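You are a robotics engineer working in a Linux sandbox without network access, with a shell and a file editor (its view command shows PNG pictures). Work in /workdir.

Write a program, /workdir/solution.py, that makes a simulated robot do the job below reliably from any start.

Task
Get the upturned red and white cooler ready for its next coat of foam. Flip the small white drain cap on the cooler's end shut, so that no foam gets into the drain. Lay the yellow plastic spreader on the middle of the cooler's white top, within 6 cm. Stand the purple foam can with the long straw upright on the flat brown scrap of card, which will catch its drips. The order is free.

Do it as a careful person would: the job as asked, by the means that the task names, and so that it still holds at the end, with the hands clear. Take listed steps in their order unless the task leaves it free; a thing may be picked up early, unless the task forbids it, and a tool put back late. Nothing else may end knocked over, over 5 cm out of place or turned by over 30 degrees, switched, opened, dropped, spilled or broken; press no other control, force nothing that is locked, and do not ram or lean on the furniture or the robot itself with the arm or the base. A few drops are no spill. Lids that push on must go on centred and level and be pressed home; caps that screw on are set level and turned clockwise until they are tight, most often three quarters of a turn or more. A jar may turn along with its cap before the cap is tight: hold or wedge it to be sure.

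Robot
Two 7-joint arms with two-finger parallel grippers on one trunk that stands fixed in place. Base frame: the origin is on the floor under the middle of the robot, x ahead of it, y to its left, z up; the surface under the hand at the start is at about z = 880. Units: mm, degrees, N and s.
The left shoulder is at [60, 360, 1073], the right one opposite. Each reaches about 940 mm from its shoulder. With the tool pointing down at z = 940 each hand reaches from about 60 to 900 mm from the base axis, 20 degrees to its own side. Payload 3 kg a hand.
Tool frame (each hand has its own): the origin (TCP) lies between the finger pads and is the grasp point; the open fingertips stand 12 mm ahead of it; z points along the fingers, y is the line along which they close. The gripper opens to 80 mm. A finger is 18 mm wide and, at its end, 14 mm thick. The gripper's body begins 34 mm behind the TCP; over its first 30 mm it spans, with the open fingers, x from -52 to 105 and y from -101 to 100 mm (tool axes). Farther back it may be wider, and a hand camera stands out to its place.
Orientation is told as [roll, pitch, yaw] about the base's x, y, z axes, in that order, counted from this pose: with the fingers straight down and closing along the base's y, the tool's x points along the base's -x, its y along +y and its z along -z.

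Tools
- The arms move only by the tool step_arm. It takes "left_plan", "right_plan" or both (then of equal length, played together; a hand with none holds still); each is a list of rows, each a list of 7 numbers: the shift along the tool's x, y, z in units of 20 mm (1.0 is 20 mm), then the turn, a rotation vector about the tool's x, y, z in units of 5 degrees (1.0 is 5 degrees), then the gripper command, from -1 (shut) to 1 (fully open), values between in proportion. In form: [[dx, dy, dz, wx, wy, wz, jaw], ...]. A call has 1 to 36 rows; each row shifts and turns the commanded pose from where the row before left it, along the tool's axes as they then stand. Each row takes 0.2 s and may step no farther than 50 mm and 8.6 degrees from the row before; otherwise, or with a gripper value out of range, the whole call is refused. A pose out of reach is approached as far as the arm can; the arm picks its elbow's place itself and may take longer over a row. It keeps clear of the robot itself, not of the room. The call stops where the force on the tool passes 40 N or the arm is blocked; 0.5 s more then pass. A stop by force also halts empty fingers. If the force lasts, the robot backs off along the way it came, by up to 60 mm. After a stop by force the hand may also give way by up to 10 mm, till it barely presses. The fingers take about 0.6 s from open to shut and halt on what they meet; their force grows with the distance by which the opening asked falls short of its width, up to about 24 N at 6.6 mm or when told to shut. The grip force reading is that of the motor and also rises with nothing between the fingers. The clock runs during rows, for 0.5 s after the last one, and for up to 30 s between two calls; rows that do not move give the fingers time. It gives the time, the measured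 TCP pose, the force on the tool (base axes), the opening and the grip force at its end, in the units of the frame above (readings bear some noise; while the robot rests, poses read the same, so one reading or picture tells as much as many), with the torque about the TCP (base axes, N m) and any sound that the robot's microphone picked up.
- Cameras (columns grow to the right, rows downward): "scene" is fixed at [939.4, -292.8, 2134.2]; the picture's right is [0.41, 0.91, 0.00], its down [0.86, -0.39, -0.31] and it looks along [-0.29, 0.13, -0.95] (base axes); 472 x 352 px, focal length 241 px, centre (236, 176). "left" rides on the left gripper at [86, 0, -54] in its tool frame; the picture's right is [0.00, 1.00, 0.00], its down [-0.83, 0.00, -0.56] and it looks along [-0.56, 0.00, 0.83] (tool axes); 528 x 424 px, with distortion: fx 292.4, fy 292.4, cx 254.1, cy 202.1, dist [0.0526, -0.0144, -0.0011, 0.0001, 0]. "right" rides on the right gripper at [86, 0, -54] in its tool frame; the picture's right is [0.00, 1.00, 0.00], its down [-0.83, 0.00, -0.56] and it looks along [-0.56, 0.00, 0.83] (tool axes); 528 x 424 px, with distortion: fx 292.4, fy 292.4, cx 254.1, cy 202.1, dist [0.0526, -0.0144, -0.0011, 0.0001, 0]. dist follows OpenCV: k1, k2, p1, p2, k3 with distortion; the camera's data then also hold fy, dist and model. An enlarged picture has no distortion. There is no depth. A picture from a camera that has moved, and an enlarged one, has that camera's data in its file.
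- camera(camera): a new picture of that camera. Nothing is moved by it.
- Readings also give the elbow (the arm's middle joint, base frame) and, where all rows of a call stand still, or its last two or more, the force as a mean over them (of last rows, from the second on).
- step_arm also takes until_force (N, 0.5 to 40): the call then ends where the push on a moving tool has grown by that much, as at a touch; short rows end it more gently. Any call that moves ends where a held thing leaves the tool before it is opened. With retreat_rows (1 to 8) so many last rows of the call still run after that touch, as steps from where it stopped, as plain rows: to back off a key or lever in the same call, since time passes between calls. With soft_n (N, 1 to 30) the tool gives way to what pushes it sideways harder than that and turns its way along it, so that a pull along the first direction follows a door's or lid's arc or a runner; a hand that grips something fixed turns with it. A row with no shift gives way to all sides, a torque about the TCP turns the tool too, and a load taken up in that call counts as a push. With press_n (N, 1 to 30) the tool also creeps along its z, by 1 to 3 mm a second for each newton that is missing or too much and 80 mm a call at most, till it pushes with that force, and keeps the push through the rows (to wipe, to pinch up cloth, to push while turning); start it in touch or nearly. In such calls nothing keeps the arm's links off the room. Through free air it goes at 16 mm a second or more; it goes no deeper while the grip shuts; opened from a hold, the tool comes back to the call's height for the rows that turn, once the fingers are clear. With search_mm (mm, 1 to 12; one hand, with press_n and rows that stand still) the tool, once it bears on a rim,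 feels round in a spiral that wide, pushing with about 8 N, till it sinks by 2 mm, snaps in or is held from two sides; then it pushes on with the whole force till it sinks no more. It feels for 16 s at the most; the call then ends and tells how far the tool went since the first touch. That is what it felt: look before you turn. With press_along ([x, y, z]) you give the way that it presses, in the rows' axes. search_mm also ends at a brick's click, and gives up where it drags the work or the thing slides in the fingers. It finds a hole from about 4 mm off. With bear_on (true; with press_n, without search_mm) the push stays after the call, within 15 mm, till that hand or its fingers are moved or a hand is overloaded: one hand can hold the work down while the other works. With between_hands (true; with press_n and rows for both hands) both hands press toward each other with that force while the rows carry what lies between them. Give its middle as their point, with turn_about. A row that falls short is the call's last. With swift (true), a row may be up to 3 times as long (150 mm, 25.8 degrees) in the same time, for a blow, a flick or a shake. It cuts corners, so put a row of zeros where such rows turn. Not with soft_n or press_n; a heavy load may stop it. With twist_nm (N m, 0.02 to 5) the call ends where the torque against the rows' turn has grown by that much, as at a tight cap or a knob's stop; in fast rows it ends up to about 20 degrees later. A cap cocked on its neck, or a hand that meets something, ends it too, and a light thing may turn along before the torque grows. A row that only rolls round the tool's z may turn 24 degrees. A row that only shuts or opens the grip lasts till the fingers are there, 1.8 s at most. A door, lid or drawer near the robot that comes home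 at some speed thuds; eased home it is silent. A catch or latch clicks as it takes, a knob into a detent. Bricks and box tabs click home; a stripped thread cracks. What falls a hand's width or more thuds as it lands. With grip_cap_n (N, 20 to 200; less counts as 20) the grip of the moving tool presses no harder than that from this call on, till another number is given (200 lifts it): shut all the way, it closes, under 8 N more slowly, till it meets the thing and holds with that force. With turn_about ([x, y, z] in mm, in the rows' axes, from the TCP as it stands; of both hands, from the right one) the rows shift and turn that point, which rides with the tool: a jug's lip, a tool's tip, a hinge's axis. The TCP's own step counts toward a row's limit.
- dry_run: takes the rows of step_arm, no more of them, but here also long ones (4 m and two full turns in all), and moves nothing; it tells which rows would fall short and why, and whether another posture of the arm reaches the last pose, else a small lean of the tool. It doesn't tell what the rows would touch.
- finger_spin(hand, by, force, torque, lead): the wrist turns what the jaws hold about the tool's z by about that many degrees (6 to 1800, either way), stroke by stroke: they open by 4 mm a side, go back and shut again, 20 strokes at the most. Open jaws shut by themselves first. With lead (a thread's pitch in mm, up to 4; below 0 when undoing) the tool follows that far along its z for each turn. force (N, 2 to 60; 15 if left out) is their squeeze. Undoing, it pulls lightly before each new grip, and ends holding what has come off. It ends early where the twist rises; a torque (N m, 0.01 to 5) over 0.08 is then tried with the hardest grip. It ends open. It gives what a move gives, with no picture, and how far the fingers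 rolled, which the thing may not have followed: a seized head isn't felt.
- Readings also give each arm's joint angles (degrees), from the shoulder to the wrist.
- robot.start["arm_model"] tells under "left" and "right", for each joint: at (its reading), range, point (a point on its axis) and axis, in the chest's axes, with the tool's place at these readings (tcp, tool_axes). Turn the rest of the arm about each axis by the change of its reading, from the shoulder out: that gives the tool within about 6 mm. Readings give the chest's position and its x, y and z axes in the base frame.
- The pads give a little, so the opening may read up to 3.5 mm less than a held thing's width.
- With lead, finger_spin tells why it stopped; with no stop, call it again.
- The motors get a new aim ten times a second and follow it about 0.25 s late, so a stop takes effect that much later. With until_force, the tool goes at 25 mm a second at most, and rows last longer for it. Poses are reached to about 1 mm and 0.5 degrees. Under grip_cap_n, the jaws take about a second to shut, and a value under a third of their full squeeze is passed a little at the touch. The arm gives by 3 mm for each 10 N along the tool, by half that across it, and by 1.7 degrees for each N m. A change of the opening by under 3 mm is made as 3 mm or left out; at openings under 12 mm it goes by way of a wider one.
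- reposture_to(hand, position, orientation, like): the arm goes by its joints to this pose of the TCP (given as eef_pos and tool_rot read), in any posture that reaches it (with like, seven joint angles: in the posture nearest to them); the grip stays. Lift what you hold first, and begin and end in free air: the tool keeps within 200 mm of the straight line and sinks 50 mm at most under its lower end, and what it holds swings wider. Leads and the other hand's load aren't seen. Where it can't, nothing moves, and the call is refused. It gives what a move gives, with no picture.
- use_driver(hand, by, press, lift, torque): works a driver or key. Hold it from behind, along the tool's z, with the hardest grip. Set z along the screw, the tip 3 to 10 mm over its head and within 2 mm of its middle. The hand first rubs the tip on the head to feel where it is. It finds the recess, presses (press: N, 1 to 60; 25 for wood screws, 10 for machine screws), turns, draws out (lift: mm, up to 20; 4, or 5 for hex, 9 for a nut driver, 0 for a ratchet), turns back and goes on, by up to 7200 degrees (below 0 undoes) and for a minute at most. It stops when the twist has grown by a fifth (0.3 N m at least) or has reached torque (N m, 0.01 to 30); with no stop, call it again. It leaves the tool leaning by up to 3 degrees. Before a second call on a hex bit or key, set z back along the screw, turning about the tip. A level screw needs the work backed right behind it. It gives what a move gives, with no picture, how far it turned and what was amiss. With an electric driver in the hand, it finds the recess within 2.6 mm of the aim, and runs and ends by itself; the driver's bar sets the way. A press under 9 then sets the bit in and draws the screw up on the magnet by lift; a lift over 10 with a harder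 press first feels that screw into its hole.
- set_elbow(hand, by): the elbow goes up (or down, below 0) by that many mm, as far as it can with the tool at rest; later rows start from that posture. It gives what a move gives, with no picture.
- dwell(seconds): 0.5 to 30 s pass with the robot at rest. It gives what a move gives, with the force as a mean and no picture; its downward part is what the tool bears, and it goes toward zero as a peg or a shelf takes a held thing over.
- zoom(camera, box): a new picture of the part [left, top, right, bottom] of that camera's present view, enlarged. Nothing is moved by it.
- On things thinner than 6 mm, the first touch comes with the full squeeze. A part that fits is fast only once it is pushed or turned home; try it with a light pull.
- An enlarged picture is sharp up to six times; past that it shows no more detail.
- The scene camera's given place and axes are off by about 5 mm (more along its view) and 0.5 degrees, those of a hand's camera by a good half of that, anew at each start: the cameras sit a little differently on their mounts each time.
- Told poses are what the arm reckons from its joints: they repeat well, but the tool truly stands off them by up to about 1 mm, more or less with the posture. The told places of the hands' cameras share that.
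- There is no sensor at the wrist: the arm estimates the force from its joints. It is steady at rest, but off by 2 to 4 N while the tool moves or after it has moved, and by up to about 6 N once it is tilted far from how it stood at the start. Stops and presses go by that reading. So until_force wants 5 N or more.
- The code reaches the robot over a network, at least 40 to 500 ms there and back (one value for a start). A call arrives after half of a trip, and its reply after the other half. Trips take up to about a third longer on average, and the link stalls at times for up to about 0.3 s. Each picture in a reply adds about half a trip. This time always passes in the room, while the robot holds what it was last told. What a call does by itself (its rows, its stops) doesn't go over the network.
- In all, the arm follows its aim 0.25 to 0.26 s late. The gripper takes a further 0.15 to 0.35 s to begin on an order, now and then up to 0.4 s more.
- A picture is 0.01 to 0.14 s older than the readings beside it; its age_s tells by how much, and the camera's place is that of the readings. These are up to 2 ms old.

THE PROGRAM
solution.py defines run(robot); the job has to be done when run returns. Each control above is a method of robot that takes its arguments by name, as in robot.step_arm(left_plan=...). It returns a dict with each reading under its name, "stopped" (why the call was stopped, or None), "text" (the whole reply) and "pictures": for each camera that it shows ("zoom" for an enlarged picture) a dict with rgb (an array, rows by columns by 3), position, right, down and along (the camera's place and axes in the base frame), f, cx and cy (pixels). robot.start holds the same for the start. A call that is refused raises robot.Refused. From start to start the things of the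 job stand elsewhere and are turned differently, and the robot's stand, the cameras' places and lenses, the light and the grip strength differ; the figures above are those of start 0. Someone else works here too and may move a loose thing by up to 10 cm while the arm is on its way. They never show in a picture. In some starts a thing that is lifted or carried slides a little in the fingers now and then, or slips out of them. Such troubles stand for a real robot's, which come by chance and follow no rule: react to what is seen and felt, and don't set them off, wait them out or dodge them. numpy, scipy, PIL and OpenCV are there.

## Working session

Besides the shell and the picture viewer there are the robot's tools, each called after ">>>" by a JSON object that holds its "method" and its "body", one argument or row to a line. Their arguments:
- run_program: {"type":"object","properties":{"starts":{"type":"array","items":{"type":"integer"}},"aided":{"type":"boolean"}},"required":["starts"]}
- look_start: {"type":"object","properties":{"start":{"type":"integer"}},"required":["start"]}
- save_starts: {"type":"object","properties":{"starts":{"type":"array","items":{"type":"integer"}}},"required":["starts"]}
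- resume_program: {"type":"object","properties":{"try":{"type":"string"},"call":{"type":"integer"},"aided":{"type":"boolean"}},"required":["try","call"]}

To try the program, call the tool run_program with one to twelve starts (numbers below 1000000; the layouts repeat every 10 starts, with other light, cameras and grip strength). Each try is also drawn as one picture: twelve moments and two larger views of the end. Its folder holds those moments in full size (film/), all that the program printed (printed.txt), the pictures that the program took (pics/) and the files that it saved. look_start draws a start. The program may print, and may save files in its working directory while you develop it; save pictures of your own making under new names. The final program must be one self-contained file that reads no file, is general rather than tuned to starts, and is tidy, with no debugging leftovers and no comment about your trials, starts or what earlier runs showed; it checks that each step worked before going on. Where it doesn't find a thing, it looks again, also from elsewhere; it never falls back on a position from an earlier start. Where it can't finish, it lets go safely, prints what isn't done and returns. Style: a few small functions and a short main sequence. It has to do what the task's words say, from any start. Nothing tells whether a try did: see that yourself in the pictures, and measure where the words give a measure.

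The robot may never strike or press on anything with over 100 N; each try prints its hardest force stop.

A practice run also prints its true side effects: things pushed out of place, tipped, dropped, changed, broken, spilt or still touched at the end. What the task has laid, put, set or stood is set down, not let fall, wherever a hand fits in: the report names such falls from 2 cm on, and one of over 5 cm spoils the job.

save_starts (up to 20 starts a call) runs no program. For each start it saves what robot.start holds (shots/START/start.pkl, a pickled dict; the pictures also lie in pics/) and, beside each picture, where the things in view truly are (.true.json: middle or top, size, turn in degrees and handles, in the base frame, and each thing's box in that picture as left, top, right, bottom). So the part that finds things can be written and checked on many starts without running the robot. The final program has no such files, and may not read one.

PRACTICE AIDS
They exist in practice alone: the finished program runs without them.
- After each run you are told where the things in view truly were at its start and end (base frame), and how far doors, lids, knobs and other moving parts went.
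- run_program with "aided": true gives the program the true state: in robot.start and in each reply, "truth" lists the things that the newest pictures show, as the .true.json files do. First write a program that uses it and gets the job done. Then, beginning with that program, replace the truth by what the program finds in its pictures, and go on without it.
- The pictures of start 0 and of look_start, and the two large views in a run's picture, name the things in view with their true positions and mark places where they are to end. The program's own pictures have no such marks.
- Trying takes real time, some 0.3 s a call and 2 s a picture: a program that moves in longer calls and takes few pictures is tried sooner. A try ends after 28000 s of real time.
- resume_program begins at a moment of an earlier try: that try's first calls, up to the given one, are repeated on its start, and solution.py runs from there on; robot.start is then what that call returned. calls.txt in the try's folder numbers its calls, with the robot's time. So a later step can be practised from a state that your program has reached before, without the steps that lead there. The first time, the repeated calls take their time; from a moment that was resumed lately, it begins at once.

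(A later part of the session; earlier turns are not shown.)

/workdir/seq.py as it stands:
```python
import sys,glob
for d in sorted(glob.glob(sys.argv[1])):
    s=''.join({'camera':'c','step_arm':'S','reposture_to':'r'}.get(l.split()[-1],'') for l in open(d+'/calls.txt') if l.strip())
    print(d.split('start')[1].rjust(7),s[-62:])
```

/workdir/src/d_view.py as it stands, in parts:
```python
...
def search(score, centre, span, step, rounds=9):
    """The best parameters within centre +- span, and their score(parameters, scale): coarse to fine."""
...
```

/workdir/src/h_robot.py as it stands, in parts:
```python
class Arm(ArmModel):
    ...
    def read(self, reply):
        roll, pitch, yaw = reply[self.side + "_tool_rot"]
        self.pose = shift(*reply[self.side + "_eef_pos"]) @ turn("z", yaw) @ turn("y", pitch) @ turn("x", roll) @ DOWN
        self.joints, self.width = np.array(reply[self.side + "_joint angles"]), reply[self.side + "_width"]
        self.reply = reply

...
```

>>> {"method": "run_program", "body": {
  "starts": [6150,27481,903312,4573,58844,1295,772706,33917,8068,245179,61522,9983]
}}

```text
start 6150: the program ran to its end; ended at 162 s after 95 calls; force stops 0; side effects: none; picture: runs/032_start6150/film.png
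truly, at the start (base frame, mm): drain cap middle [562.0, 84.0, 1132.0], turned to 132.0 degrees (shut 0.0, open 140.0); plastic spreader middle [521.0, -327.0, 884.0], turned 120.0 degrees; steel-belted cooler middle [819.0, -115.0, 1052.0], turned 106.0 degrees; expanding foam can middle [629.0, 290.0, 987.0], turned 8.0 degrees; scrap card middle [530.0, 237.0, 881.0], turned -81.0 degrees; straw tip middle [539.0, 278.0, 1218.0], slid to 0.0 (shut 0.0, open 8.0)
truly, at the end (base frame, mm): drain cap middle [576.0, 65.0, 1130.0], turned to -0.0 degrees (shut 0.0, open 140.0); plastic spreader middle [806.0, -115.0, 1198.0], turned -156.0 degrees; steel-belted cooler middle [819.0, -114.0, 1052.0], turned 106.0 degrees; expanding foam can middle [532.0, 232.0, 989.0], turned -13.0 degrees; scrap card middle [530.0, 237.0, 881.0], turned -81.0 degrees; straw tip middle [444.0, 253.0, 1221.0], slid to 0.0 (shut 0.0, open 8.0); lid middle [540.0, 670.0, 953.0], turned 90.0 degrees
truly, parts that move: drain cap turns from 0 (shut) to 140 (open) degrees: 132 at the start, -0 to 132 on the way, -0 at the end; straw tip slides from 0 (shut) to 8 (open) mm: 0 at the start, 0 to 0 on the way, 0 at the end; foam trigger slides from 0 (shut) to 4 (open) mm: -0 at the start, -0 to -0 on the way, -0 at the end; cleaner spray bottle trigger turns from 0 (shut) to 20 (open) degrees: -0 at the start, -0 to -0 on the way, -0 at the end; drain end carrying handle turns from 0 (shut) to 168 (open) degrees: -0 at the start, -0 to -0 on the way, -0 at the end; cooler lid turns from 0 (shut) to 100 (open) degrees: -0 at the start, -0 to -0 on the way, -0 at the end; plain end carrying handle turns from 0 (shut) to 168 (open) degrees: -0 at the start, -0 to -0 on the way, -0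 at the end
All done.

start 27481: the program ran to its end; ended at 163 s after 95 calls; force stops 0; side effects: none; picture: runs/032_start27481/film.png
truly, at the start (base frame, mm): drain cap middle [462.0, 85.0, 1132.0], turned to 132.0 degrees (shut 0.0, open 140.0); plastic spreader middle [431.0, -86.0, 884.0], turned 96.0 degrees; steel-belted cooler middle [719.0, -114.0, 1052.0], turned 106.0 degrees; expanding foam can middle [415.0, 300.0, 987.0], turned -91.0 degrees; scrap card middle [516.0, 319.0, 881.0], turned 89.0 degrees; straw tip middle [417.0, 391.0, 1218.0], slid to 0.0 (shut 0.0, open 8.0); foam trigger middle [415.0, 318.0, 1133.0], slid to -0.0 (shut 0.0, open 4.0)
truly, at the end (base frame, mm): drain cap middle [476.0, 64.0, 1130.0], turned to -0.0 degrees (shut 0.0, open 140.0); plastic spreader middle [707.0, -110.0, 1198.0], turned 63.0 degrees; steel-belted cooler middle [719.0, -114.0, 1052.0], turned 106.0 degrees; expanding foam can middle [521.0, 318.0, 989.0], turned -96.0 degrees; scrap card middle [516.0, 319.0, 881.0], turned 89.0 degrees; straw tip middle [529.0, 408.0, 1221.0], slid to 0.0 (shut 0.0, open 8.0); foam trigger middle [522.0, 336.0, 1135.0], slid to -0.0 (shut 0.0, open 4.0); lid middle [440.0, 670.0, 953.0], turned 90.0 degrees
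truly, parts that move: drain cap turns from 0 (shut) to 140 (open) degrees: 132 at the start, -0 to 132 on the way, -0 at the end; straw tip slides from 0 (shut) to 8 (open) mm: 0 at the start, 0 to 0 on the way, 0 at the end; foam trigger slides from 0 (shut) to 4 (open) mm: -0 at the start, -0 to -0 on the way, -0 at the end; cleaner spray bottle trigger turns from 0 (shut) to 20 (open) degrees: -0 at the start, -0 to -0 on the way, -0 at the end; drain end carrying handle turns from 0 (shut) to 168 (open) degrees: -0 at the start, -0 to -0 on the way, -0 at the end; cooler lid turns from 0 (shut) to 100 (open) degrees: -0 at the start, -0 to -0 on the way, -0 at the end; cooler latch turns from 0 (shut) to 90 (open) degrees: -0 at the start, -0 to -0 on the way, -0 at the end
All done.

start 903312: the program ran to its end; ended at 186 s after 99 calls; force stops 0; side effects: none; picture: runs/032_start903312/film.png
truly, at the start (base frame, mm): drain cap middle [612.0, 34.0, 1132.0], turned to 132.0 degrees (shut 0.0, open 140.0); plastic spreader middle [610.0, -262.0, 884.0], turned 158.0 degrees; steel-belted cooler middle [869.0, -165.0, 1052.0], turned 106.0 degrees; expanding foam can middle [576.0, 295.0, 987.0], turned 160.0 degrees; scrap card middle [609.0, 161.0, 881.0], turned -81.0 degrees; straw tip middle [661.0, 264.0, 1218.0], slid to 0.0 (shut 0.0, open 8.0); foam trigger middle [593.0, 289.0, 1133.0], slid to -0.0 (shut 0.0, open 4.0)
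truly, at the end (base frame, mm): drain cap middle [626.0, 14.0, 1130.0], turned to -0.0 degrees (shut 0.0, open 140.0); plastic spreader middle [853.0, -163.0, 1198.0], turned -156.0 degrees; steel-belted cooler middle [869.0, -164.0, 1052.0], turned 106.0 degrees; expanding foam can middle [609.0, 156.0, 989.0], turned 129.0 degrees; scrap card middle [609.0, 161.0, 881.0], turned -81.0 degrees; cleaner spray bottle trigger middle [610.0, 741.0, 1060.0], turned to -0.0 degrees (shut 0.0, open 20.0); straw tip middle [667.0, 86.0, 1221.0], slid to 0.0 (shut 0.0, open 8.0); lid middle [590.0, 620.0, 953.0], turned 90.0 degrees
truly, parts that move: drain cap turns from 0 (shut) to 140 (open) degrees: 132 at the start, -0 to 132 on the way, -0 at the end; straw tip slides from 0 (shut) to 8 (open) mm: 0 at the start, 0 to 0 on the way, 0 at the end; foam trigger slides from 0 (shut) to 4 (open) mm: -0 at the start, -0 to -0 on the way, -0 at the end; cleaner spray bottle trigger turns from 0 (shut) to 20 (open) degrees: -0 at the start, -0 to -0 on the way, -0 at the end; drain end carrying handle turns from 0 (shut) to 168 (open) degrees: -0 at the start, -0 to -0 on the way, -0 at the end; cooler lid turns from 0 (shut) to 100 (open) degrees: -0 at the start, -0 to -0 on the way, -0 at the end
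All done.

start 4573: the program ran to its end; ended at 167 s after 99 calls; force stops 0; side effects: none; picture: runs/032_start4573/film.png
truly, at the start (base frame, mm): drain cap middle [512.0, 234.0, 1132.0], turned to 132.0 degrees (shut 0.0, open 140.0); plastic spreader middle [474.0, -145.0, 884.0], turned -46.0 degrees; steel-belted cooler middle [769.0, 35.0, 1052.0], turned 106.0 degrees; expanding foam can middle [451.0, 404.0, 987.0], turned 73.0 degrees; scrap card middle [491.0, 221.0, 881.0], turned -67.0 degrees; straw tip middle [425.0, 317.0, 1218.0], slid to 0.0 (shut 0.0, open 8.0); foam trigger middle [446.0, 387.0, 1133.0], slid to -0.0 (shut 0.0, open 4.0)
truly, at the end (base frame, mm): drain cap middle [526.0, 214.0, 1130.0], turned to -0.0 degrees (shut 0.0, open 140.0); plastic spreader middle [745.0, 37.0, 1198.0], turned 20.0 degrees; steel-belted cooler middle [769.0, 36.0, 1052.0], turned 106.0 degrees; expanding foam can middle [492.0, 224.0, 989.0], turned 40.0 degrees; scrap card middle [491.0, 221.0, 881.0], turned -67.0 degrees; straw tip middle [423.0, 165.0, 1221.0], slid to -0.0 (shut 0.0, open 8.0); foam trigger middle [478.0, 212.0, 1135.0], slid to -0.0 (shut 0.0, open 4.0)
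truly, parts that move: drain cap turns from 0 (shut) to 140 (open) degrees: 132 at the start, -0 to 132 on the way, -0 at the end; straw tip slides from 0 (shut) to 8 (open) mm: 0 at the start, 0 to 0 on the way, -0 at the end; foam trigger slides from 0 (shut) to 4 (open) mm: -0 at the start, -0 to -0 on the way, -0 at the end; drain end carrying handle turns from 0 (shut) to 168 (open) degrees: -0 at the start, -0 to -0 on the way, -0 at the end; cooler lid turns from 0 (shut) to 100 (open) degrees: -0 at the start, -0 to -0 on the way, -0 at the end
All done.

start 58844: the program ran to its end; ended at 204 s after 99 calls; force stops 0; side effects: none; picture: runs/032_start58844/film.png
truly, at the start (base frame, mm): drain cap middle [512.0, 35.0, 1132.0], turned to 132.0 degrees (shut 0.0, open 140.0); plastic spreader middle [481.0, -206.0, 884.0], turned -92.0 degrees; steel-belted cooler middle [769.0, -164.0, 1052.0], turned 106.0 degrees; expanding foam can middle [523.0, 316.0, 987.0], turned -34.0 degrees; scrap card middle [544.0, 155.0, 881.0], turned 172.0 degrees; straw tip middle [448.0, 367.0, 1218.0], slid to 0.0 (shut 0.0, open 8.0); foam trigger middle [508.0, 326.0, 1133.0], slid to -0.0 (shut 0.0, open 4.0)
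truly, at the end (base frame, mm): drain cap middle [528.0, 16.0, 1130.0], turned to -0.0 degrees (shut 0.0, open 140.0); plastic spreader middle [761.0, -170.0, 1198.0], turned -142.0 degrees; steel-belted cooler middle [770.0, -163.0, 1052.0], turned 106.0 degrees; expanding foam can middle [544.0, 155.0, 989.0], turned -70.0 degrees; scrap card middle [544.0, 155.0, 881.0], turned 172.0 degrees; lid middle [490.0, 620.0, 953.0], turned 90.0 degrees; cleaner spray bottle middle [500.0, 770.0, 992.0], turned 110.0 degrees; straw tip middle [513.0, 240.0, 1221.0], slid to -0.0 (shut 0.0, open 8.0)
truly, parts that move: drain cap turns from 0 (shut) to 140 (open) degrees: 132 at the start, -0 to 132 on the way, -0 at the end; straw tip slides from 0 (shut) to 8 (open) mm: 0 at the start, 0 to 0 on the way, -0 at the end; foam trigger slides from 0 (shut) to 4 (open) mm: -0 at the start, -0 to -0 on the way, -0 at the end; cleaner spray bottle trigger turns from 0 (shut) to 20 (open) degrees: -0 at the start, -0 to -0 on the way, -0 at the end; drain end carrying handle turns from 0 (shut) to 168 (open) degrees: -0 at the start, -0 to -0 on the way, -0 at the end; cooler lid turns from 0 (shut) to 100 (open) degrees: -0 at the start, -0 to -0 on the way, -0 at the end
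All done.

start 1295: the program ran to its end; ended at 168 s after 93 calls; force stops 0; side effects: none; picture: runs/032_start1295/film.png
truly, at the start (base frame, mm): drain cap middle [362.0, 85.0, 1132.0], turned to 132.0 degrees (shut 0.0, open 140.0); plastic spreader middle [342.0, -131.0, 884.0], turned -53.0 degrees; steel-belted cooler middle [619.0, -114.0, 1052.0], turned 106.0 degrees; expanding foam can middle [384.0, 352.0, 987.0], turned 157.0 degrees; scrap card middle [382.0, 233.0, 881.0], turned 150.0 degrees; straw tip middle [467.0, 317.0, 1218.0], slid to 0.0 (shut 0.0, open 8.0); foam trigger middle [401.0, 345.0, 1133.0], slid to -0.0 (shut 0.0, open 4.0)
truly, at the end (base frame, mm): drain cap middle [376.0, 64.0, 1130.0], turned to -0.0 degrees (shut 0.0, open 140.0); plastic spreader middle [608.0, -118.0, 1198.0], turned -14.0 degrees; steel-belted cooler middle [619.0, -114.0, 1052.0], turned 106.0 degrees; expanding foam can middle [387.0, 233.0, 989.0], turned 131.0 degrees; scrap card middle [382.0, 233.0, 881.0], turned 150.0 degrees; straw tip middle [446.0, 165.0, 1221.0], slid to 0.0 (shut 0.0, open 8.0); foam trigger middle [399.0, 220.0, 1135.0], slid to -0.0 (shut 0.0, open 4.0); lid middle [340.0, 670.0, 953.0], turned 90.0 degrees
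truly, parts that move: drain cap turns from 0 (shut) to 140 (open) degrees: 132 at the start, -0 to 132 on the way, -0 at the end; straw tip slides from 0 (shut) to 8 (open) mm: 0 at the start, 0 to 0 on the way, 0 at the end; foam trigger slides from 0 (shut) to 4 (open) mm: -0 at the start, -0 to -0 on the way, -0 at the end; cleaner spray bottle trigger turns from 0 (shut) to 20 (open) degrees: -0 at the start, -0 to -0 on the way, -0 at the end; drain end carrying handle turns from 0 (shut) to 168 (open) degrees: -0 at the start, -0 to -0 on the way, -0 at the end; cooler lid turns from 0 (shut) to 100 (open) degrees: -0 at the start, -0 to -0 on the way, -0 at the end
All done.

start 772706: the program ran to its end; ended at 172 s after 115 calls; force stops 0; side effects: none; picture: runs/032_start772706/film.png
truly, at the start (base frame, mm): drain cap middle [412.0, 135.0, 1132.0], turned to 132.0 degrees (shut 0.0, open 140.0); plastic spreader middle [378.0, -237.0, 884.0], turned -37.0 degrees; steel-belted cooler middle [669.0, -64.0, 1052.0], turned 106.0 degrees; expanding foam can middle [388.0, 377.0, 987.0], turned -113.0 degrees; scrap card middle [384.0, 217.0, 881.0], turned 110.0 degrees; straw tip middle [424.0, 460.0, 1218.0], slid to 0.0 (shut 0.0, open 8.0); foam trigger middle [395.0, 394.0, 1133.0], slid to -0.0 (shut 0.0, open 4.0)
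truly, at the end (base frame, mm): drain cap middle [426.0, 115.0, 1130.0], turned to -0.0 degrees (shut 0.0, open 140.0); plastic spreader middle [653.0, -71.0, 1198.0], turned -38.0 degrees; steel-belted cooler middle [669.0, -64.0, 1052.0], turned 106.0 degrees; expanding foam can middle [384.0, 213.0, 989.0], turned -132.0 degrees; scrap card middle [384.0, 217.0, 881.0], turned 110.0 degrees; straw tip middle [445.0, 280.0, 1221.0], slid to 0.0 (shut 0.0, open 8.0); lid middle [390.0, 720.0, 953.0], turned 90.0 degrees
truly, parts that move: drain cap turns from 0 (shut) to 140 (open) degrees: 132 at the start, -0 to 132 on the way, -0 at the end; straw tip slides from 0 (shut) to 8 (open) mm: 0 at the start, 0 to 0 on the way, 0 at the end; foam trigger slides from 0 (shut) to 4 (open) mm: -0 at the start, -0 to -0 on the way, -0 at the end; cleaner spray bottle trigger turns from 0 (shut) to 20 (open) degrees: -0 at the start, -0 to -0 on the way, -0 at the end; drain end carrying handle turns from 0 (shut) to 168 (open) degrees: -0 at the start, -0 to -0 on the way, -0 at the end; cooler lid turns from 0 (shut) to 100 (open) degrees: -0 at the start, -0 to -0 on the way, -0 at the end; tool case lid turns from 0 (shut) to 105 (open) degrees: -0 at the start, -0 to -0 on the way, -0 at the end
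Trying to lay the spreader on the cooler: the way isn't free
All done.

start 33917: the program ran to its end; ended at 182 s after 100 calls; force stops 0; side effects: none; picture: runs/032_start33917/film.png
truly, at the start (base frame, mm): drain cap middle [462.0, 184.0, 1132.0], turned to 132.0 degrees (shut 0.0, open 140.0); plastic spreader middle [421.0, -152.0, 884.0], turned 68.0 degrees; steel-belted cooler middle [719.0, -15.0, 1052.0], turned 106.0 degrees; expanding foam can middle [447.0, 487.0, 987.0], turned 174.0 degrees; scrap card middle [413.0, 277.0, 881.0], turned -1.0 degrees; straw tip middle [537.0, 478.0, 1218.0], slid to 0.0 (shut 0.0, open 8.0); foam trigger middle [465.0, 485.0, 1133.0], slid to -0.0 (shut 0.0, open 4.0)
truly, at the end (base frame, mm): drain cap middle [476.0, 164.0, 1130.0], turned to -0.0 degrees (shut 0.0, open 140.0); plastic spreader middle [707.0, -17.0, 1198.0], turned -143.0 degrees; steel-belted cooler middle [719.0, -14.0, 1052.0], turned 106.0 degrees; expanding foam can middle [413.0, 276.0, 989.0], turned 157.0 degrees; scrap card middle [413.0, 277.0, 881.0], turned -1.0 degrees
truly, parts that move: drain cap turns from 0 (shut) to 140 (open) degrees: 132 at the start, -0 to 132 on the way, -0 at the end; straw tip slides from 0 (shut) to 8 (open) mm: 0 at the start, 0 to 0 on the way, 0 at the end; foam trigger slides from 0 (shut) to 4 (open) mm: -0 at the start, -0 to -0 on the way, -0 at the end; cleaner spray bottle trigger turns from 0 (shut) to 20 (open) degrees: -0 at the start, -0 to -0 on the way, -0 at the end; drain end carrying handle turns from 0 (shut) to 168 (open) degrees: -0 at the start, -0 to -0 on the way, -0 at the end; cooler lid turns from 0 (shut) to 100 (open) degrees: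 -0 at the start, -0 to -0 on the way, -0 at the end; cooler latch turns from 0 (shut) to 90 (open) degrees: -0 at the start, -0 to -0 on the way, -0 at the end
All done.

start 8068: the program ran to its end; ended at 169 s after 97 calls; force stops 0; side effects: none; picture: runs/032_start8068/film.png
truly, at the start (base frame, mm): drain cap middle [512.0, 34.0, 1132.0], turned to 132.0 degrees (shut 0.0, open 140.0); plastic spreader middle [483.0, -311.0, 884.0], turned 173.0 degrees; steel-belted cooler middle [769.0, -165.0, 1052.0], turned 106.0 degrees; expanding foam can middle [456.0, 194.0, 987.0], turned -174.0 degrees; scrap card middle [538.0, 295.0, 881.0], turned -175.0 degrees; straw tip middle [546.0, 203.0, 1218.0], slid to 0.0 (shut 0.0, open 8.0); foam trigger middle [474.0, 196.0, 1133.0], slid to -0.0 (shut 0.0, open 4.0)
truly, at the end (base frame, mm): drain cap middle [527.0, 15.0, 1130.0], turned to -0.0 degrees (shut 0.0, open 140.0); plastic spreader middle [755.0, -167.0, 1198.0], turned -17.0 degrees; steel-belted cooler middle [770.0, -164.0, 1052.0], turned 106.0 degrees; expanding foam can middle [537.0, 297.0, 989.0], turned 174.0 degrees; scrap card middle [538.0, 295.0, 881.0], turned -175.0 degrees; lid middle [490.0, 620.0, 953.0], turned 90.0 degrees
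truly, parts that move: drain cap turns from 0 (shut) to 140 (open) degrees: 132 at the start, -0 to 132 on the way, -0 at the end; straw tip slides from 0 (shut) to 8 (open) mm: 0 at the start, 0 to 0 on the way, 0 at the end; foam trigger slides from 0 (shut) to 4 (open) mm: -0 at the start, -0 to -0 on the way, -0 at the end; cleaner spray bottle trigger turns from 0 (shut) to 20 (open) degrees: -0 at the start, -0 to -0 on the way, -0 at the end; drain end carrying handle turns from 0 (shut) to 168 (open) degrees: -0 at the start, -0 to -0 on the way, -0 at the end; cooler lid turns from 0 (shut) to 100 (open) degrees: -0 at the start, -0 to -0 on the way, -0 at the end; plain end carrying handle turns from 0 (shut) to 168 (open) degrees: -0 at the start, -0 to -0 on the way, -0 at the end
All done.

start 245179: the program ran to its end; ended at 188 s after 97 calls; force stops 0; side effects: none; picture: runs/032_start245179/film.png
truly, at the start (base frame, mm): drain cap middle [462.0, 185.0, 1132.0], turned to 132.0 degrees (shut 0.0, open 140.0); plastic spreader middle [409.0, -159.0, 884.0], turned -107.0 degrees; steel-belted cooler middle [719.0, -14.0, 1052.0], turned 106.0 degrees; expanding foam can middle [492.0, 463.0, 987.0], turned 145.0 degrees; scrap card middle [434.0, 318.0, 881.0], turned -40.0 degrees; straw tip middle [566.0, 411.0, 1218.0], slid to 0.0 (shut 0.0, open 8.0); foam trigger middle [507.0, 453.0, 1133.0], slid to -0.0 (shut 0.0, open 4.0)
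truly, at the end (base frame, mm): drain cap middle [476.0, 165.0, 1130.0], turned to -0.0 degrees (shut 0.0, open 140.0); plastic spreader middle [707.0, -16.0, 1198.0], turned 3.0 degrees; steel-belted cooler middle [719.0, -14.0, 1052.0], turned 106.0 degrees; expanding foam can middle [437.0, 316.0, 989.0], turned 129.0 degrees; scrap card middle [434.0, 318.0, 881.0], turned -40.0 degrees; foam trigger middle [448.0, 302.0, 1135.0], slid to -0.0 (shut 0.0, open 4.0)
truly, parts that move: drain cap turns from 0 (shut) to 140 (open) degrees: 132 at the start, -0 to 132 on the way, -0 at the end; straw tip slides from 0 (shut) to 8 (open) mm: 0 at the start, 0 to 0 on the way, 0 at the end; foam trigger slides from 0 (shut) to 4 (open) mm: -0 at the start, -0 to -0 on the way, -0 at the end; cleaner spray bottle trigger turns from 0 (shut) to 20 (open) degrees: -0 at the start, -0 to -0 on the way, -0 at the end; drain end carrying handle turns from 0 (shut) to 168 (open) degrees: -0 at the start, -0 to -0 on the way, -0 at the end; cooler lid turns from 0 (shut) to 100 (open) degrees: -0 at the start, -0 to -0 on the way, -0 at the end
All done.

start 61522: the program ran to its end; ended at 224 s after 144 calls; force stops 0; side effects: none; picture: runs/032_start61522/film.png
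truly, at the start (base frame, mm): drain cap middle [612.0, 35.0, 1132.0], turned to 132.0 degrees (shut 0.0, open 140.0); plastic spreader middle [610.0, -262.0, 884.0], turned 158.0 degrees; steel-belted cooler middle [869.0, -164.0, 1052.0], turned 106.0 degrees; expanding foam can middle [576.0, 295.0, 987.0], turned 160.0 degrees; scrap card middle [609.0, 161.0, 881.0], turned -81.0 degrees; straw tip middle [661.0, 265.0, 1218.0], slid to 0.0 (shut 0.0, open 8.0); foam trigger middle [593.0, 289.0, 1133.0], slid to -0.0 (shut 0.0, open 4.0)
truly, at the end (base frame, mm): drain cap middle [628.0, 17.0, 1130.0], turned to -0.0 degrees (shut 0.0, open 140.0); plastic spreader middle [853.0, -161.0, 1198.0], turned 176.0 degrees; steel-belted cooler middle [870.0, -163.0, 1052.0], turned 106.0 degrees; expanding foam can middle [612.0, 155.0, 989.0], turned 138.0 degrees; scrap card middle [609.0, 161.0, 881.0], turned -81.0 degrees; cleaner spray bottle trigger middle [610.0, 741.0, 1060.0], turned to -0.0 degrees (shut 0.0, open 20.0); lid middle [590.0, 620.0, 953.0], turned 90.0 degrees; straw tip middle [680.0, 94.0, 1221.0], slid to 0.0 (shut 0.0, open 8.0)
truly, parts that move: drain cap turns from 0 (shut) to 140 (open) degrees: 132 at the start, -0 to 132 on the way, -0 at the end; straw tip slides from 0 (shut) to 8 (open) mm: 0 at the start, 0 to 0 on the way, 0 at the end; foam trigger slides from 0 (shut) to 4 (open) mm: -0 at the start, -0 to -0 on the way, -0 at the end; cleaner spray bottle trigger turns from 0 (shut) to 20 (open) degrees: -0 at the start, -0 to -0 on the way, -0 at the end; drain end carrying handle turns from 0 (shut) to 168 (open) degrees: -0 at the start, -0 to -0 on the way, -0 at the end; cooler lid turns from 0 (shut)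 to 100 (open) degrees: -0 at the start, -0 to -0 on the way, -0 at the end
Trying to lay the spreader on the cooler: the right arm didn't get there (stopped in row 4 (right hand): the held thing left the tool; the commanded pose is now the measured one)
Trying to lay the spreader on the cooler: the right arm didn't get there (stopped in row 5 (right hand): the held thing left the tool; the commanded pose is now the measured one)
All done.

start 9983: the program ran to its end; ended at 193 s after 102 calls; force stops 0; side effects: none; picture: runs/032_start9983/film.png
truly, at the start (base frame, mm): drain cap middle [512.0, 234.0, 1132.0], turned to 132.0 degrees (shut 0.0, open 140.0); plastic spreader middle [474.0, -145.0, 884.0], turned -46.0 degrees; steel-belted cooler middle [769.0, 35.0, 1052.0], turned 106.0 degrees; expanding foam can middle [451.0, 404.0, 987.0], turned 73.0 degrees; scrap card middle [491.0, 221.0, 881.0], turned -67.0 degrees; straw tip middle [425.0, 317.0, 1218.0], slid to 0.0 (shut 0.0, open 8.0); foam trigger middle [446.0, 387.0, 1133.0], slid to -0.0 (shut 0.0, open 4.0)
truly, at the end (base frame, mm): drain cap middle [526.0, 215.0, 1130.0], turned to -0.0 degrees (shut 0.0, open 140.0); plastic spreader middle [744.0, 33.0, 1198.0], turned 26.0 degrees; steel-belted cooler middle [769.0, 36.0, 1052.0], turned 106.0 degrees; expanding foam can middle [496.0, 227.0, 989.0], turned 51.0 degrees; scrap card middle [491.0, 221.0, 881.0], turned -67.0 degrees; straw tip middle [438.0, 157.0, 1221.0], slid to 0.0 (shut 0.0, open 8.0); foam trigger middle [484.0, 213.0, 1135.0], slid to -0.0 (shut 0.0, open 4.0)
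truly, parts that move: drain cap turns from 0 (shut) to 140 (open) degrees: 132 at the start, -0 to 132 on the way, -0 at the end; straw tip slides from 0 (shut) to 8 (open) mm: 0 at the start, 0 to 0 on the way, 0 at the end; foam trigger slides from 0 (shut) to 4 (open) mm: -0 at the start, -0 to -0 on the way, -0 at the end; drain end carrying handle turns from 0 (shut) to 168 (open) degrees: -0 at the start, -0 to -0 on the way, -0 at the end; cooler lid turns from 0 (shut) to 100 (open) degrees: -0 at the start, -0 to -0 on the way, -0 at the end
All done.
```

```bash
cd /workdir && python seq.py 'runs/032_*' | cut -c1-220; python - <<'EOF'
import numpy as np
R={6150:((806,-115),(819,-114),(532,232),(530,237)),27481:((707,-110),(719,-114),(521,318),(516,319)),903312:((853,-163),(869,-164),(609,156),(609,161)),4573:((745,37),(769,36),(492,224),(491,221)),58844:((761,-170),(770,-163),(544,155),(544,155)),1295:((608,-118),(619,-114),(387,233),(382,233)),772706:((653,-71),(669,-64),(384,213),(384,217)),33917:((707,-17),(719,-14),(413,276),(413,277)),8068:((755,-167),(770,-164),(537,297),(538,295)),245179:((707,-16),(719,-14),(437,316),(434,318)),61522:((853,-161),(870,-163),(612,155),(609,161)),9983:((744,33),(769,36),(496,227),(491,221))}
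for k,(s,c,a,b) in R.items(): print(k,round(np.hypot(*np.subtract(s,c))),round(np.hypot(*np.subtract(a,b))))
EOF
```

```text
   1295 cScSSSSSSSSSccrccccrccSccSccSSScScScScSSSSSrrccccccccrccccrrcc
 245179 rrScScSSSSSSSSSccrrccccrccSccSccSSScScScScScSSSSSSrccccccccrcc
  27481 rrScScSSSSSSSSSccrrccccrrrccSccSccSSScScScScSSSSSrccccccccrrcc
  33917 ScSSSSSSSSSccrrccccrrccSccSccSSScScScScScScScSSSSSrccccccccrcc
   4573 ScScSSSSSSSSSccrrccccrrccSccSccSSScScScScScScSSSSSrccccccccrcc
  58844 SSSSSSSccrccccrrrccSccSccSSScSSSSSSScScScScScSSSSSrccccccccrcc
   6150 crrrScScSSSSSSSSSccrrccccrrccSccSccSSScScScScSSSSSrccccccccrcc
  61522 ScSSSSSSSSSccrrccccrrccSccSccSccSSScScScScScSSSSSrrccccccccrcc
 772706 SSSSSSSSccrrccccrccSccSccSSScScScScScScSSSSSrrccccccccrccccrcc
   8068 ScScScSSSSSSSSSccrrccccrrccSccSccSSScScScScScSSSSSrccccccccrcc
 903312 SSSSSSSccrrccccrccSccSccSSScSSSSSSScScScScScSSSSSSrccccccccrcc
   9983 cSSSSSSSSSSccrrccccrrccSccSccSSScScScScScScSSSSSSrrccccccccrcc
6150 13 5
27481 13 5
903312 16 5
4573 24 3
58844 11 0
1295 12 5
772706 17 4
33917 12 1
8068 15 2
245179 12 4
61522 17 7
9983 25 8
```

View /workdir/runs/032_start61522/film.png

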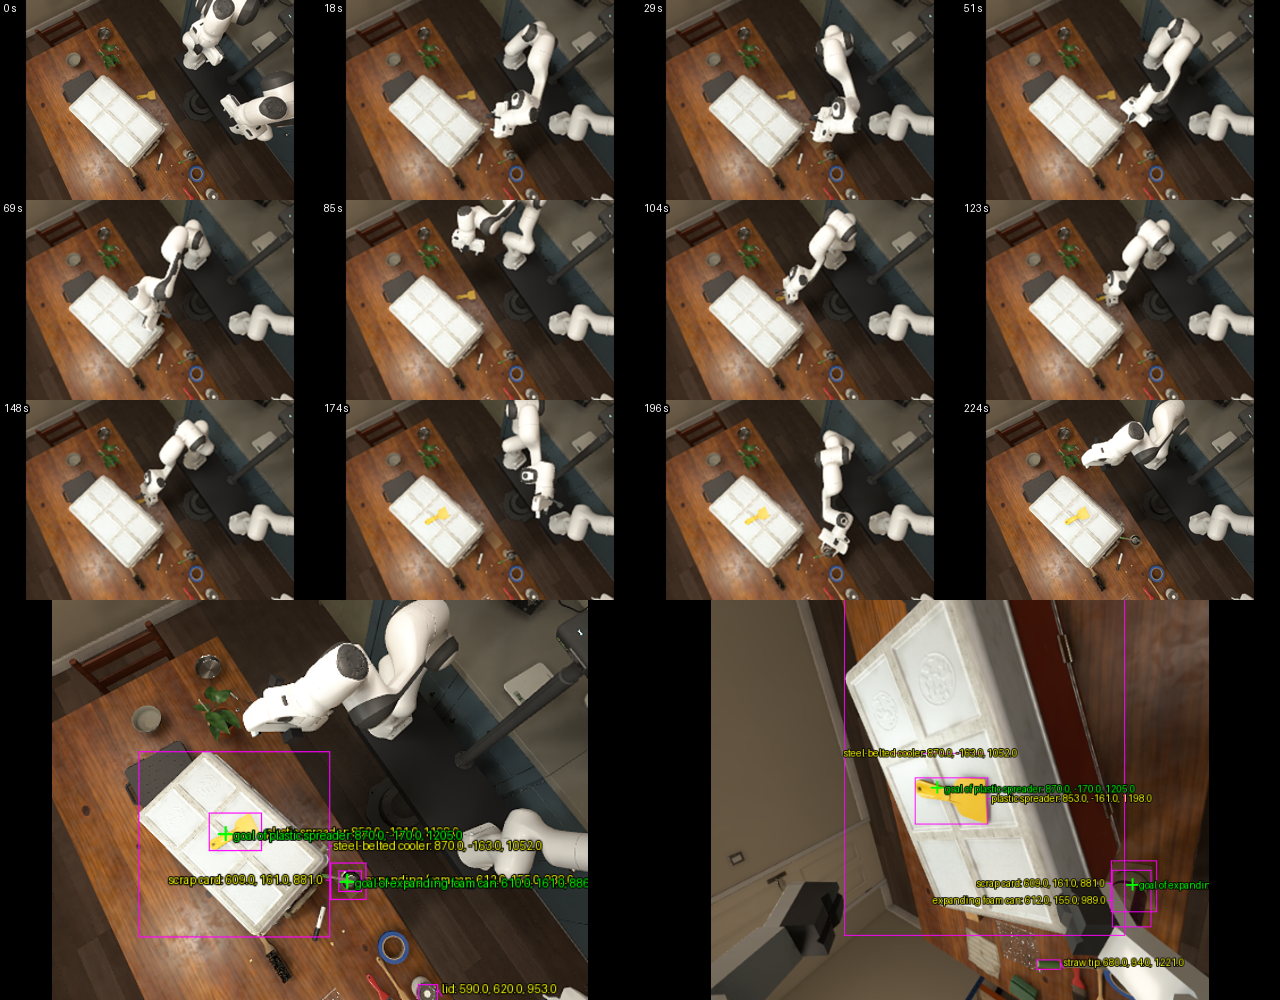

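```bash
cd /workdir && grep -E "^\[ *(4[2-7]|5[7-9]|6[01]|7[2-7]|9[0-4]) " runs/031_start700452/log.txt | cut -c1-200; echo; for d in runs/*/log.txt; do python - "$d" <<'EOF'
import sys,re
L=open(sys.argv[1]).read().split('\n')
for i,l in enumerate(L):
    m=re.search(r'plan lay_spreader (\w+) \[\[(.*?)\]\]',l)
    if not m: continue
    o=[float(x) for x in m.group(2).split()]
    if len(o)!=6: continue
    w=None;res='?'
    for k in L[i+1:i+40]:
        if 'plan ' in k: break
        mm=re.search(r' w ([\d.]+) rows 4 *$',k)
        if mm and w is None and float(mm.group(1))<60: w=float(mm.group(1)); res='ok'
        if 'left the tool' in k and 'TROUBLE' in k: res='SLIP '+re.search(r'row \d+',k).group(0); break
    if w: print(sys.argv[1][5:-8],o[0],o[1],o[2],int(o[3]>0),w,res)
EOF
done > o1.txt; wc -l o1.txt; sort -k4 -n o1.txt | awk '{printf "%s a%s c%s t%s f%s w%s %s %s | ", substr($1,1,3)substr($1,10),$2,$3,$4,$5,$6,$7,$9} NR%3==0{print ""}'
```

```text
[ 42   84.4] find_spreader 1 [ 612.6 -263.4  158.4] fit 0.92 err [ 2.6 -1.4  0.4] 0.1s
[ 43   87.7] step r [613.9, -262.5, 901.4] F [-0.7, 0.0, 1.2] w 80.0 rows 12 
[ 44   90.6] step r [613.6, -262.2, 894.6] F [-1.5, -0.1, 0.2] w 80.0 rows 16 stopped in row 12 (right hand): the force on the tool changed by as mu
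[ 45   92.4] step r [614.0, -263.0, 894.5] F [-0.2, 1.1, 0.4] w 26.0 rows 4 
[ 46   93.8]    TRUTH plastic spreader [610.0, -262.0, 884.0] -> [621.0, -253.0, 884.0] 151.0 0 None
[ 46   93.8] step r [614.8, -263.1, 999.9] F [-0.8, 0.5, -0.1] w 0.0 rows 14 stopped in row 5 (right hand): the held thing left the tool; the comma
[ 46   93.8] TROUBLE the right arm didn't get there (stopped in row 5 (right hand): the held thing left the tool; the commanded pose is now the measured one)
[ 47   95.8] step r [614.6, -263.3, 1000.1] F [0.4, 1.0, 2.0] w 80.0 rows 4 
[ 57  111.7] find_spreader 1 [ 621.3 -253.4  150.9] fit 0.75 err [ 0.3 -0.4 -0.1] 0.1s
[ 58  115.8] step r [621.3, -262.3, 900.5] F [-0.7, 0.1, 0.4] w 80.0 rows 12 
[ 59  118.1] step r [621.1, -262.8, 895.0] F [-2.2, 0.6, 1.5] w 80.0 rows 14 stopped in row 9 (right hand): the force on the tool changed by as muc
[ 60  120.3]    TRUTH plastic spreader [621.0, -253.0, 884.0] -> [623.0, -264.0, 884.0] 150.0 0 None
[ 60  120.3] step r [621.2, -262.5, 895.5] F [-1.2, 0.1, 2.6] w 24.5 rows 4 
[ 61  121.8]    TRUTH plastic spreader [623.0, -264.0, 884.0] -> [623.0, -269.0, 884.0] 146.0 0 None
[ 61  121.8] step r [620.3, -263.0, 1021.6] F [-2.2, 1.1, 0.4] w 0.0 rows 14 stopped in row 6 (right hand): the held thing left the tool; the comma
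[ 61  121.8] TROUBLE the right arm didn't get there (stopped in row 6 (right hand): the held thing left the tool; the commanded pose is now the measured one)
[ 72  137.8] find_spreader 1 [ 624.6 -269.4  146.3] fit 0.72 err [ 1.6 -0.4  0.3] 0.1s
[ 73  141.1] step r [617.9, -279.1, 901.8] F [-1.5, -0.1, 1.4] w 80.0 rows 12 
[ 74  144.2] step r [617.8, -278.7, 895.0] F [-1.6, 1.5, 1.3] w 80.0 rows 16 stopped in row 12 (right hand): the force on the tool changed by as mu
[ 75  146.6]    TRUTH plastic spreader [623.0, -269.0, 884.0] -> [620.0, -281.0, 884.0] 146.0 1 None
[ 75  146.6] step r [617.7, -278.9, 895.8] F [-2.6, 1.6, 3.5] w 24.5 rows 4 
[ 76  150.0]    TRUTH plastic spreader [620.0, -281.0, 884.0] -> [621.0, -284.0, 1231.0] 146.0 1 None
[ 76  150.0] step r [618.9, -282.6, 1242.8] F [-1.9, 2.0, -0.5] w 24.5 rows 14 
[ 77  152.4]    TRUTH plastic spreader [621.0, -284.0, 1231.0] -> [795.0, -173.0, 1226.0] 146.0 4 None
[ 77  152.4] step r [792.2, -170.5, 1239.4] F [-1.3, 0.1, 0.1] w 23.9 rows 9 
[ 90  171.5] step r [805.5, -176.2, 1215.2] F [-1.4, 1.1, 1.1] w 79.7 rows 12 
[ 91  174.5] step r [805.5, -176.0, 1209.4] F [-3.0, 1.3, 1.3] w 79.7 rows 15 stopped in row 12 (right hand): the force on the tool changed by as mu
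[ 92  176.5]    TRUTH plastic spreader [795.0, -172.0, 1198.0] -> [808.0, -178.0, 1198.0] 146.0 0 None
[ 92  176.5] step r [805.9, -176.0, 1209.6] F [-1.7, 0.5, 0.5] w 24.2 rows 4 
[ 93  177.5]    TRUTH plastic spreader [808.0, -178.0, 1198.0] -> [806.0, -178.0, 1232.0] 145.0 0 None
[ 93  177.5] step r [803.1, -175.4, 1243.4] F [-0.7, 1.0, 0.0] w 24.2 rows 2 
[ 94  178.7]    TRUTH plastic spreader [806.0, -178.0, 1232.0] -> [821.0, -174.0, 1198.0] 153.0 0 None
[ 94  178.7] step r [831.3, -172.8, 1241.6] F [-1.8, 0.8, 0.9] w 0.0 rows 9 stopped in row 4 (right hand): the held thing left the tool; the comma
[ 94  178.7] TROUBLE the right arm didn't get there (stopped in row 4 (right hand): the held thing left the tool; the commanded pose is now the measured one)

60 o1.txt
009101 a-17.7 c14.0 t-22.0 f0 w28.1 ok  | 012121 a-3.7 c-3.4 t-14.5 f1 w26.5 ok  | 009108 a-7.7 c-5.7 t-14.3 f1 w27.0 ok  | 
024311 a-4.0 c4.3 t-9.7 f0 w26.0 ok  | 018306 a-5.0 c11.9 t-3.7 f0 w26.6 ok  | 012121 a-7.8 c7.3 t2.1 f1 w27.1 ok  | 
03141208 a-5.1 c1.0 t9.8 f1 w26.5 ok  | 018304 a-3.6 c-14.0 t10.7 f1 w26.3 ok  | 015130 a-6.7 c-5.4 t13.0 f0 w27.2 ok  | 
011114 a-5.7 c-9.5 t13.6 f0 w25.9 ok  | 024306 a-2.7 c-2.3 t13.7 f0 w25.6 ok  | 018350917 a-6.4 c-1.3 t14.2 f0 w26.0 ok  | 
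018309 a-5.2 c2.1 t14.4 f1 w26.4 ok  | 011116 a-4.8 c10.2 t15.0 f0 w25.8 ok  | 02841208 a-3.6 c9.2 t15.3 f1 w26.0 ok  | 
03183536 a-2.7 c-1.0 t15.7 f0 w25.9 ok  | 024306 a-8.4 c11.3 t16.2 f0 w27.4 SLIP 4 | 024317 a-4.4 c3.4 t16.2 f0 w26.0 ok  | 
012122 a-3.0 c4.0 t16.7 f0 w26.2 SLIP 5 | 018308 a-1.9 c4.0 t16.7 f1 w25.5 ok  | 03141208 a-2.9 c4.1 t16.7 f1 w25.8 ok  | 
009109 a-11.4 c1.4 t16.8 f1 w27.0 ok  | 03115563 a-5.5 c-2.4 t17.3 f1 w26.1 ok  | 009107 a-9.5 c6.2 t17.7 f0 w27.3 ok  | 
010111 a-6.3 c1.0 t17.9 f0 w26.6 ok  | 009106 a-3.9 c-1.1 t18.0 f0 w26.1 ok  | 03183536 a-2.1 c4.4 t18.7 f0 w25.9 ok  | 
031700452 a-2.7 c-1.6 t18.8 f0 w26.0 SLIP 5 | 012122 a-3.5 c8.4 t19.0 f0 w25.3 SLIP 6 | 024306 a-6.5 c0.6 t19.9 f0 w25.1 SLIP 7 | 
012122 a-1.2 c8.2 t20.0 f0 w25.2 ok  | 012122 a-4.9 c4.7 t20.3 f0 w25.2 SLIP 8 | 011113 a-8.6 c2.8 t21.1 f1 w26.9 ok  | 
009103 a-8.9 c4.3 t21.2 f1 w26.5 ok  | 015122 a-5.3 c0.7 t21.2 f0 w25.2 ok  | 024303 a-7.8 c2.0 t21.6 f1 w26.3 ok  | 
03115563 a-5.7 c2.6 t22.5 f1 w26.0 ok  | 018300 a-3.7 c3.2 t24.2 f0 w24.7 ok  | 024100 a-5.1 c-3.8 t24.3 f0 w24.6 ok  | 
012122 a-4.0 c14.0 t25.1 f0 w24.3 SLIP 4 | 009100 a-8.4 c9.1 t25.3 f0 w24.3 ok  | 010110 a-5.4 c0.1 t25.3 f0 w24.8 ok  | 
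018303 a-3.8 c-2.7 t26.2 f1 w25.9 ok  | 018305 a-5.5 c-14.0 t26.2 f1 w26.4 ok  | 031700452 a-0.9 c12.5 t26.2 f0 w24.5 ok  | 
031700452 a-3.9 c9.0 t27.0 f0 w24.5 SLIP 6 | 015130 a-3.8 c2.0 t27.3 f0 w24.8 ok  | 018302 a-2.4 c-0.9 t28.0 f0 w25.4 ok  | 
011115 a-5.5 c-13.3 t28.7 f1 w26.4 ok  | 024302 a-6.1 c0.6 t28.7 f0 w24.6 ok  | 028700452 a-6.5 c-3.7 t28.8 f0 w24.5 ok  | 
010112 a-7.0 c-1.7 t29.2 f0 w24.2 ok  | 009104 a-2.1 c-10.6 t29.3 f0 w24.4 ok  | 009105 a-16.9 c-12.7 t29.9 f1 w28.1 ok  | 
009102 a-5.1 c5.6 t31.1 f0 w24.4 ok  | 031700452 a-9.2 c-2.8 t32.8 f0 w24.2 SLIP 4 | 031700452 a-4.5 c-4.7 t35.1 f0 w24.2 ok  | 
015122 a-2.4 c5.3 t35.8 f0 w24.1 ok  | 018301 a-8.9 c13.8 t37.7 f1 w26.7 ok  | 018302 a-2.6 c-1.1 t38.6 f0 w24.2 SLIP 6 | 
```

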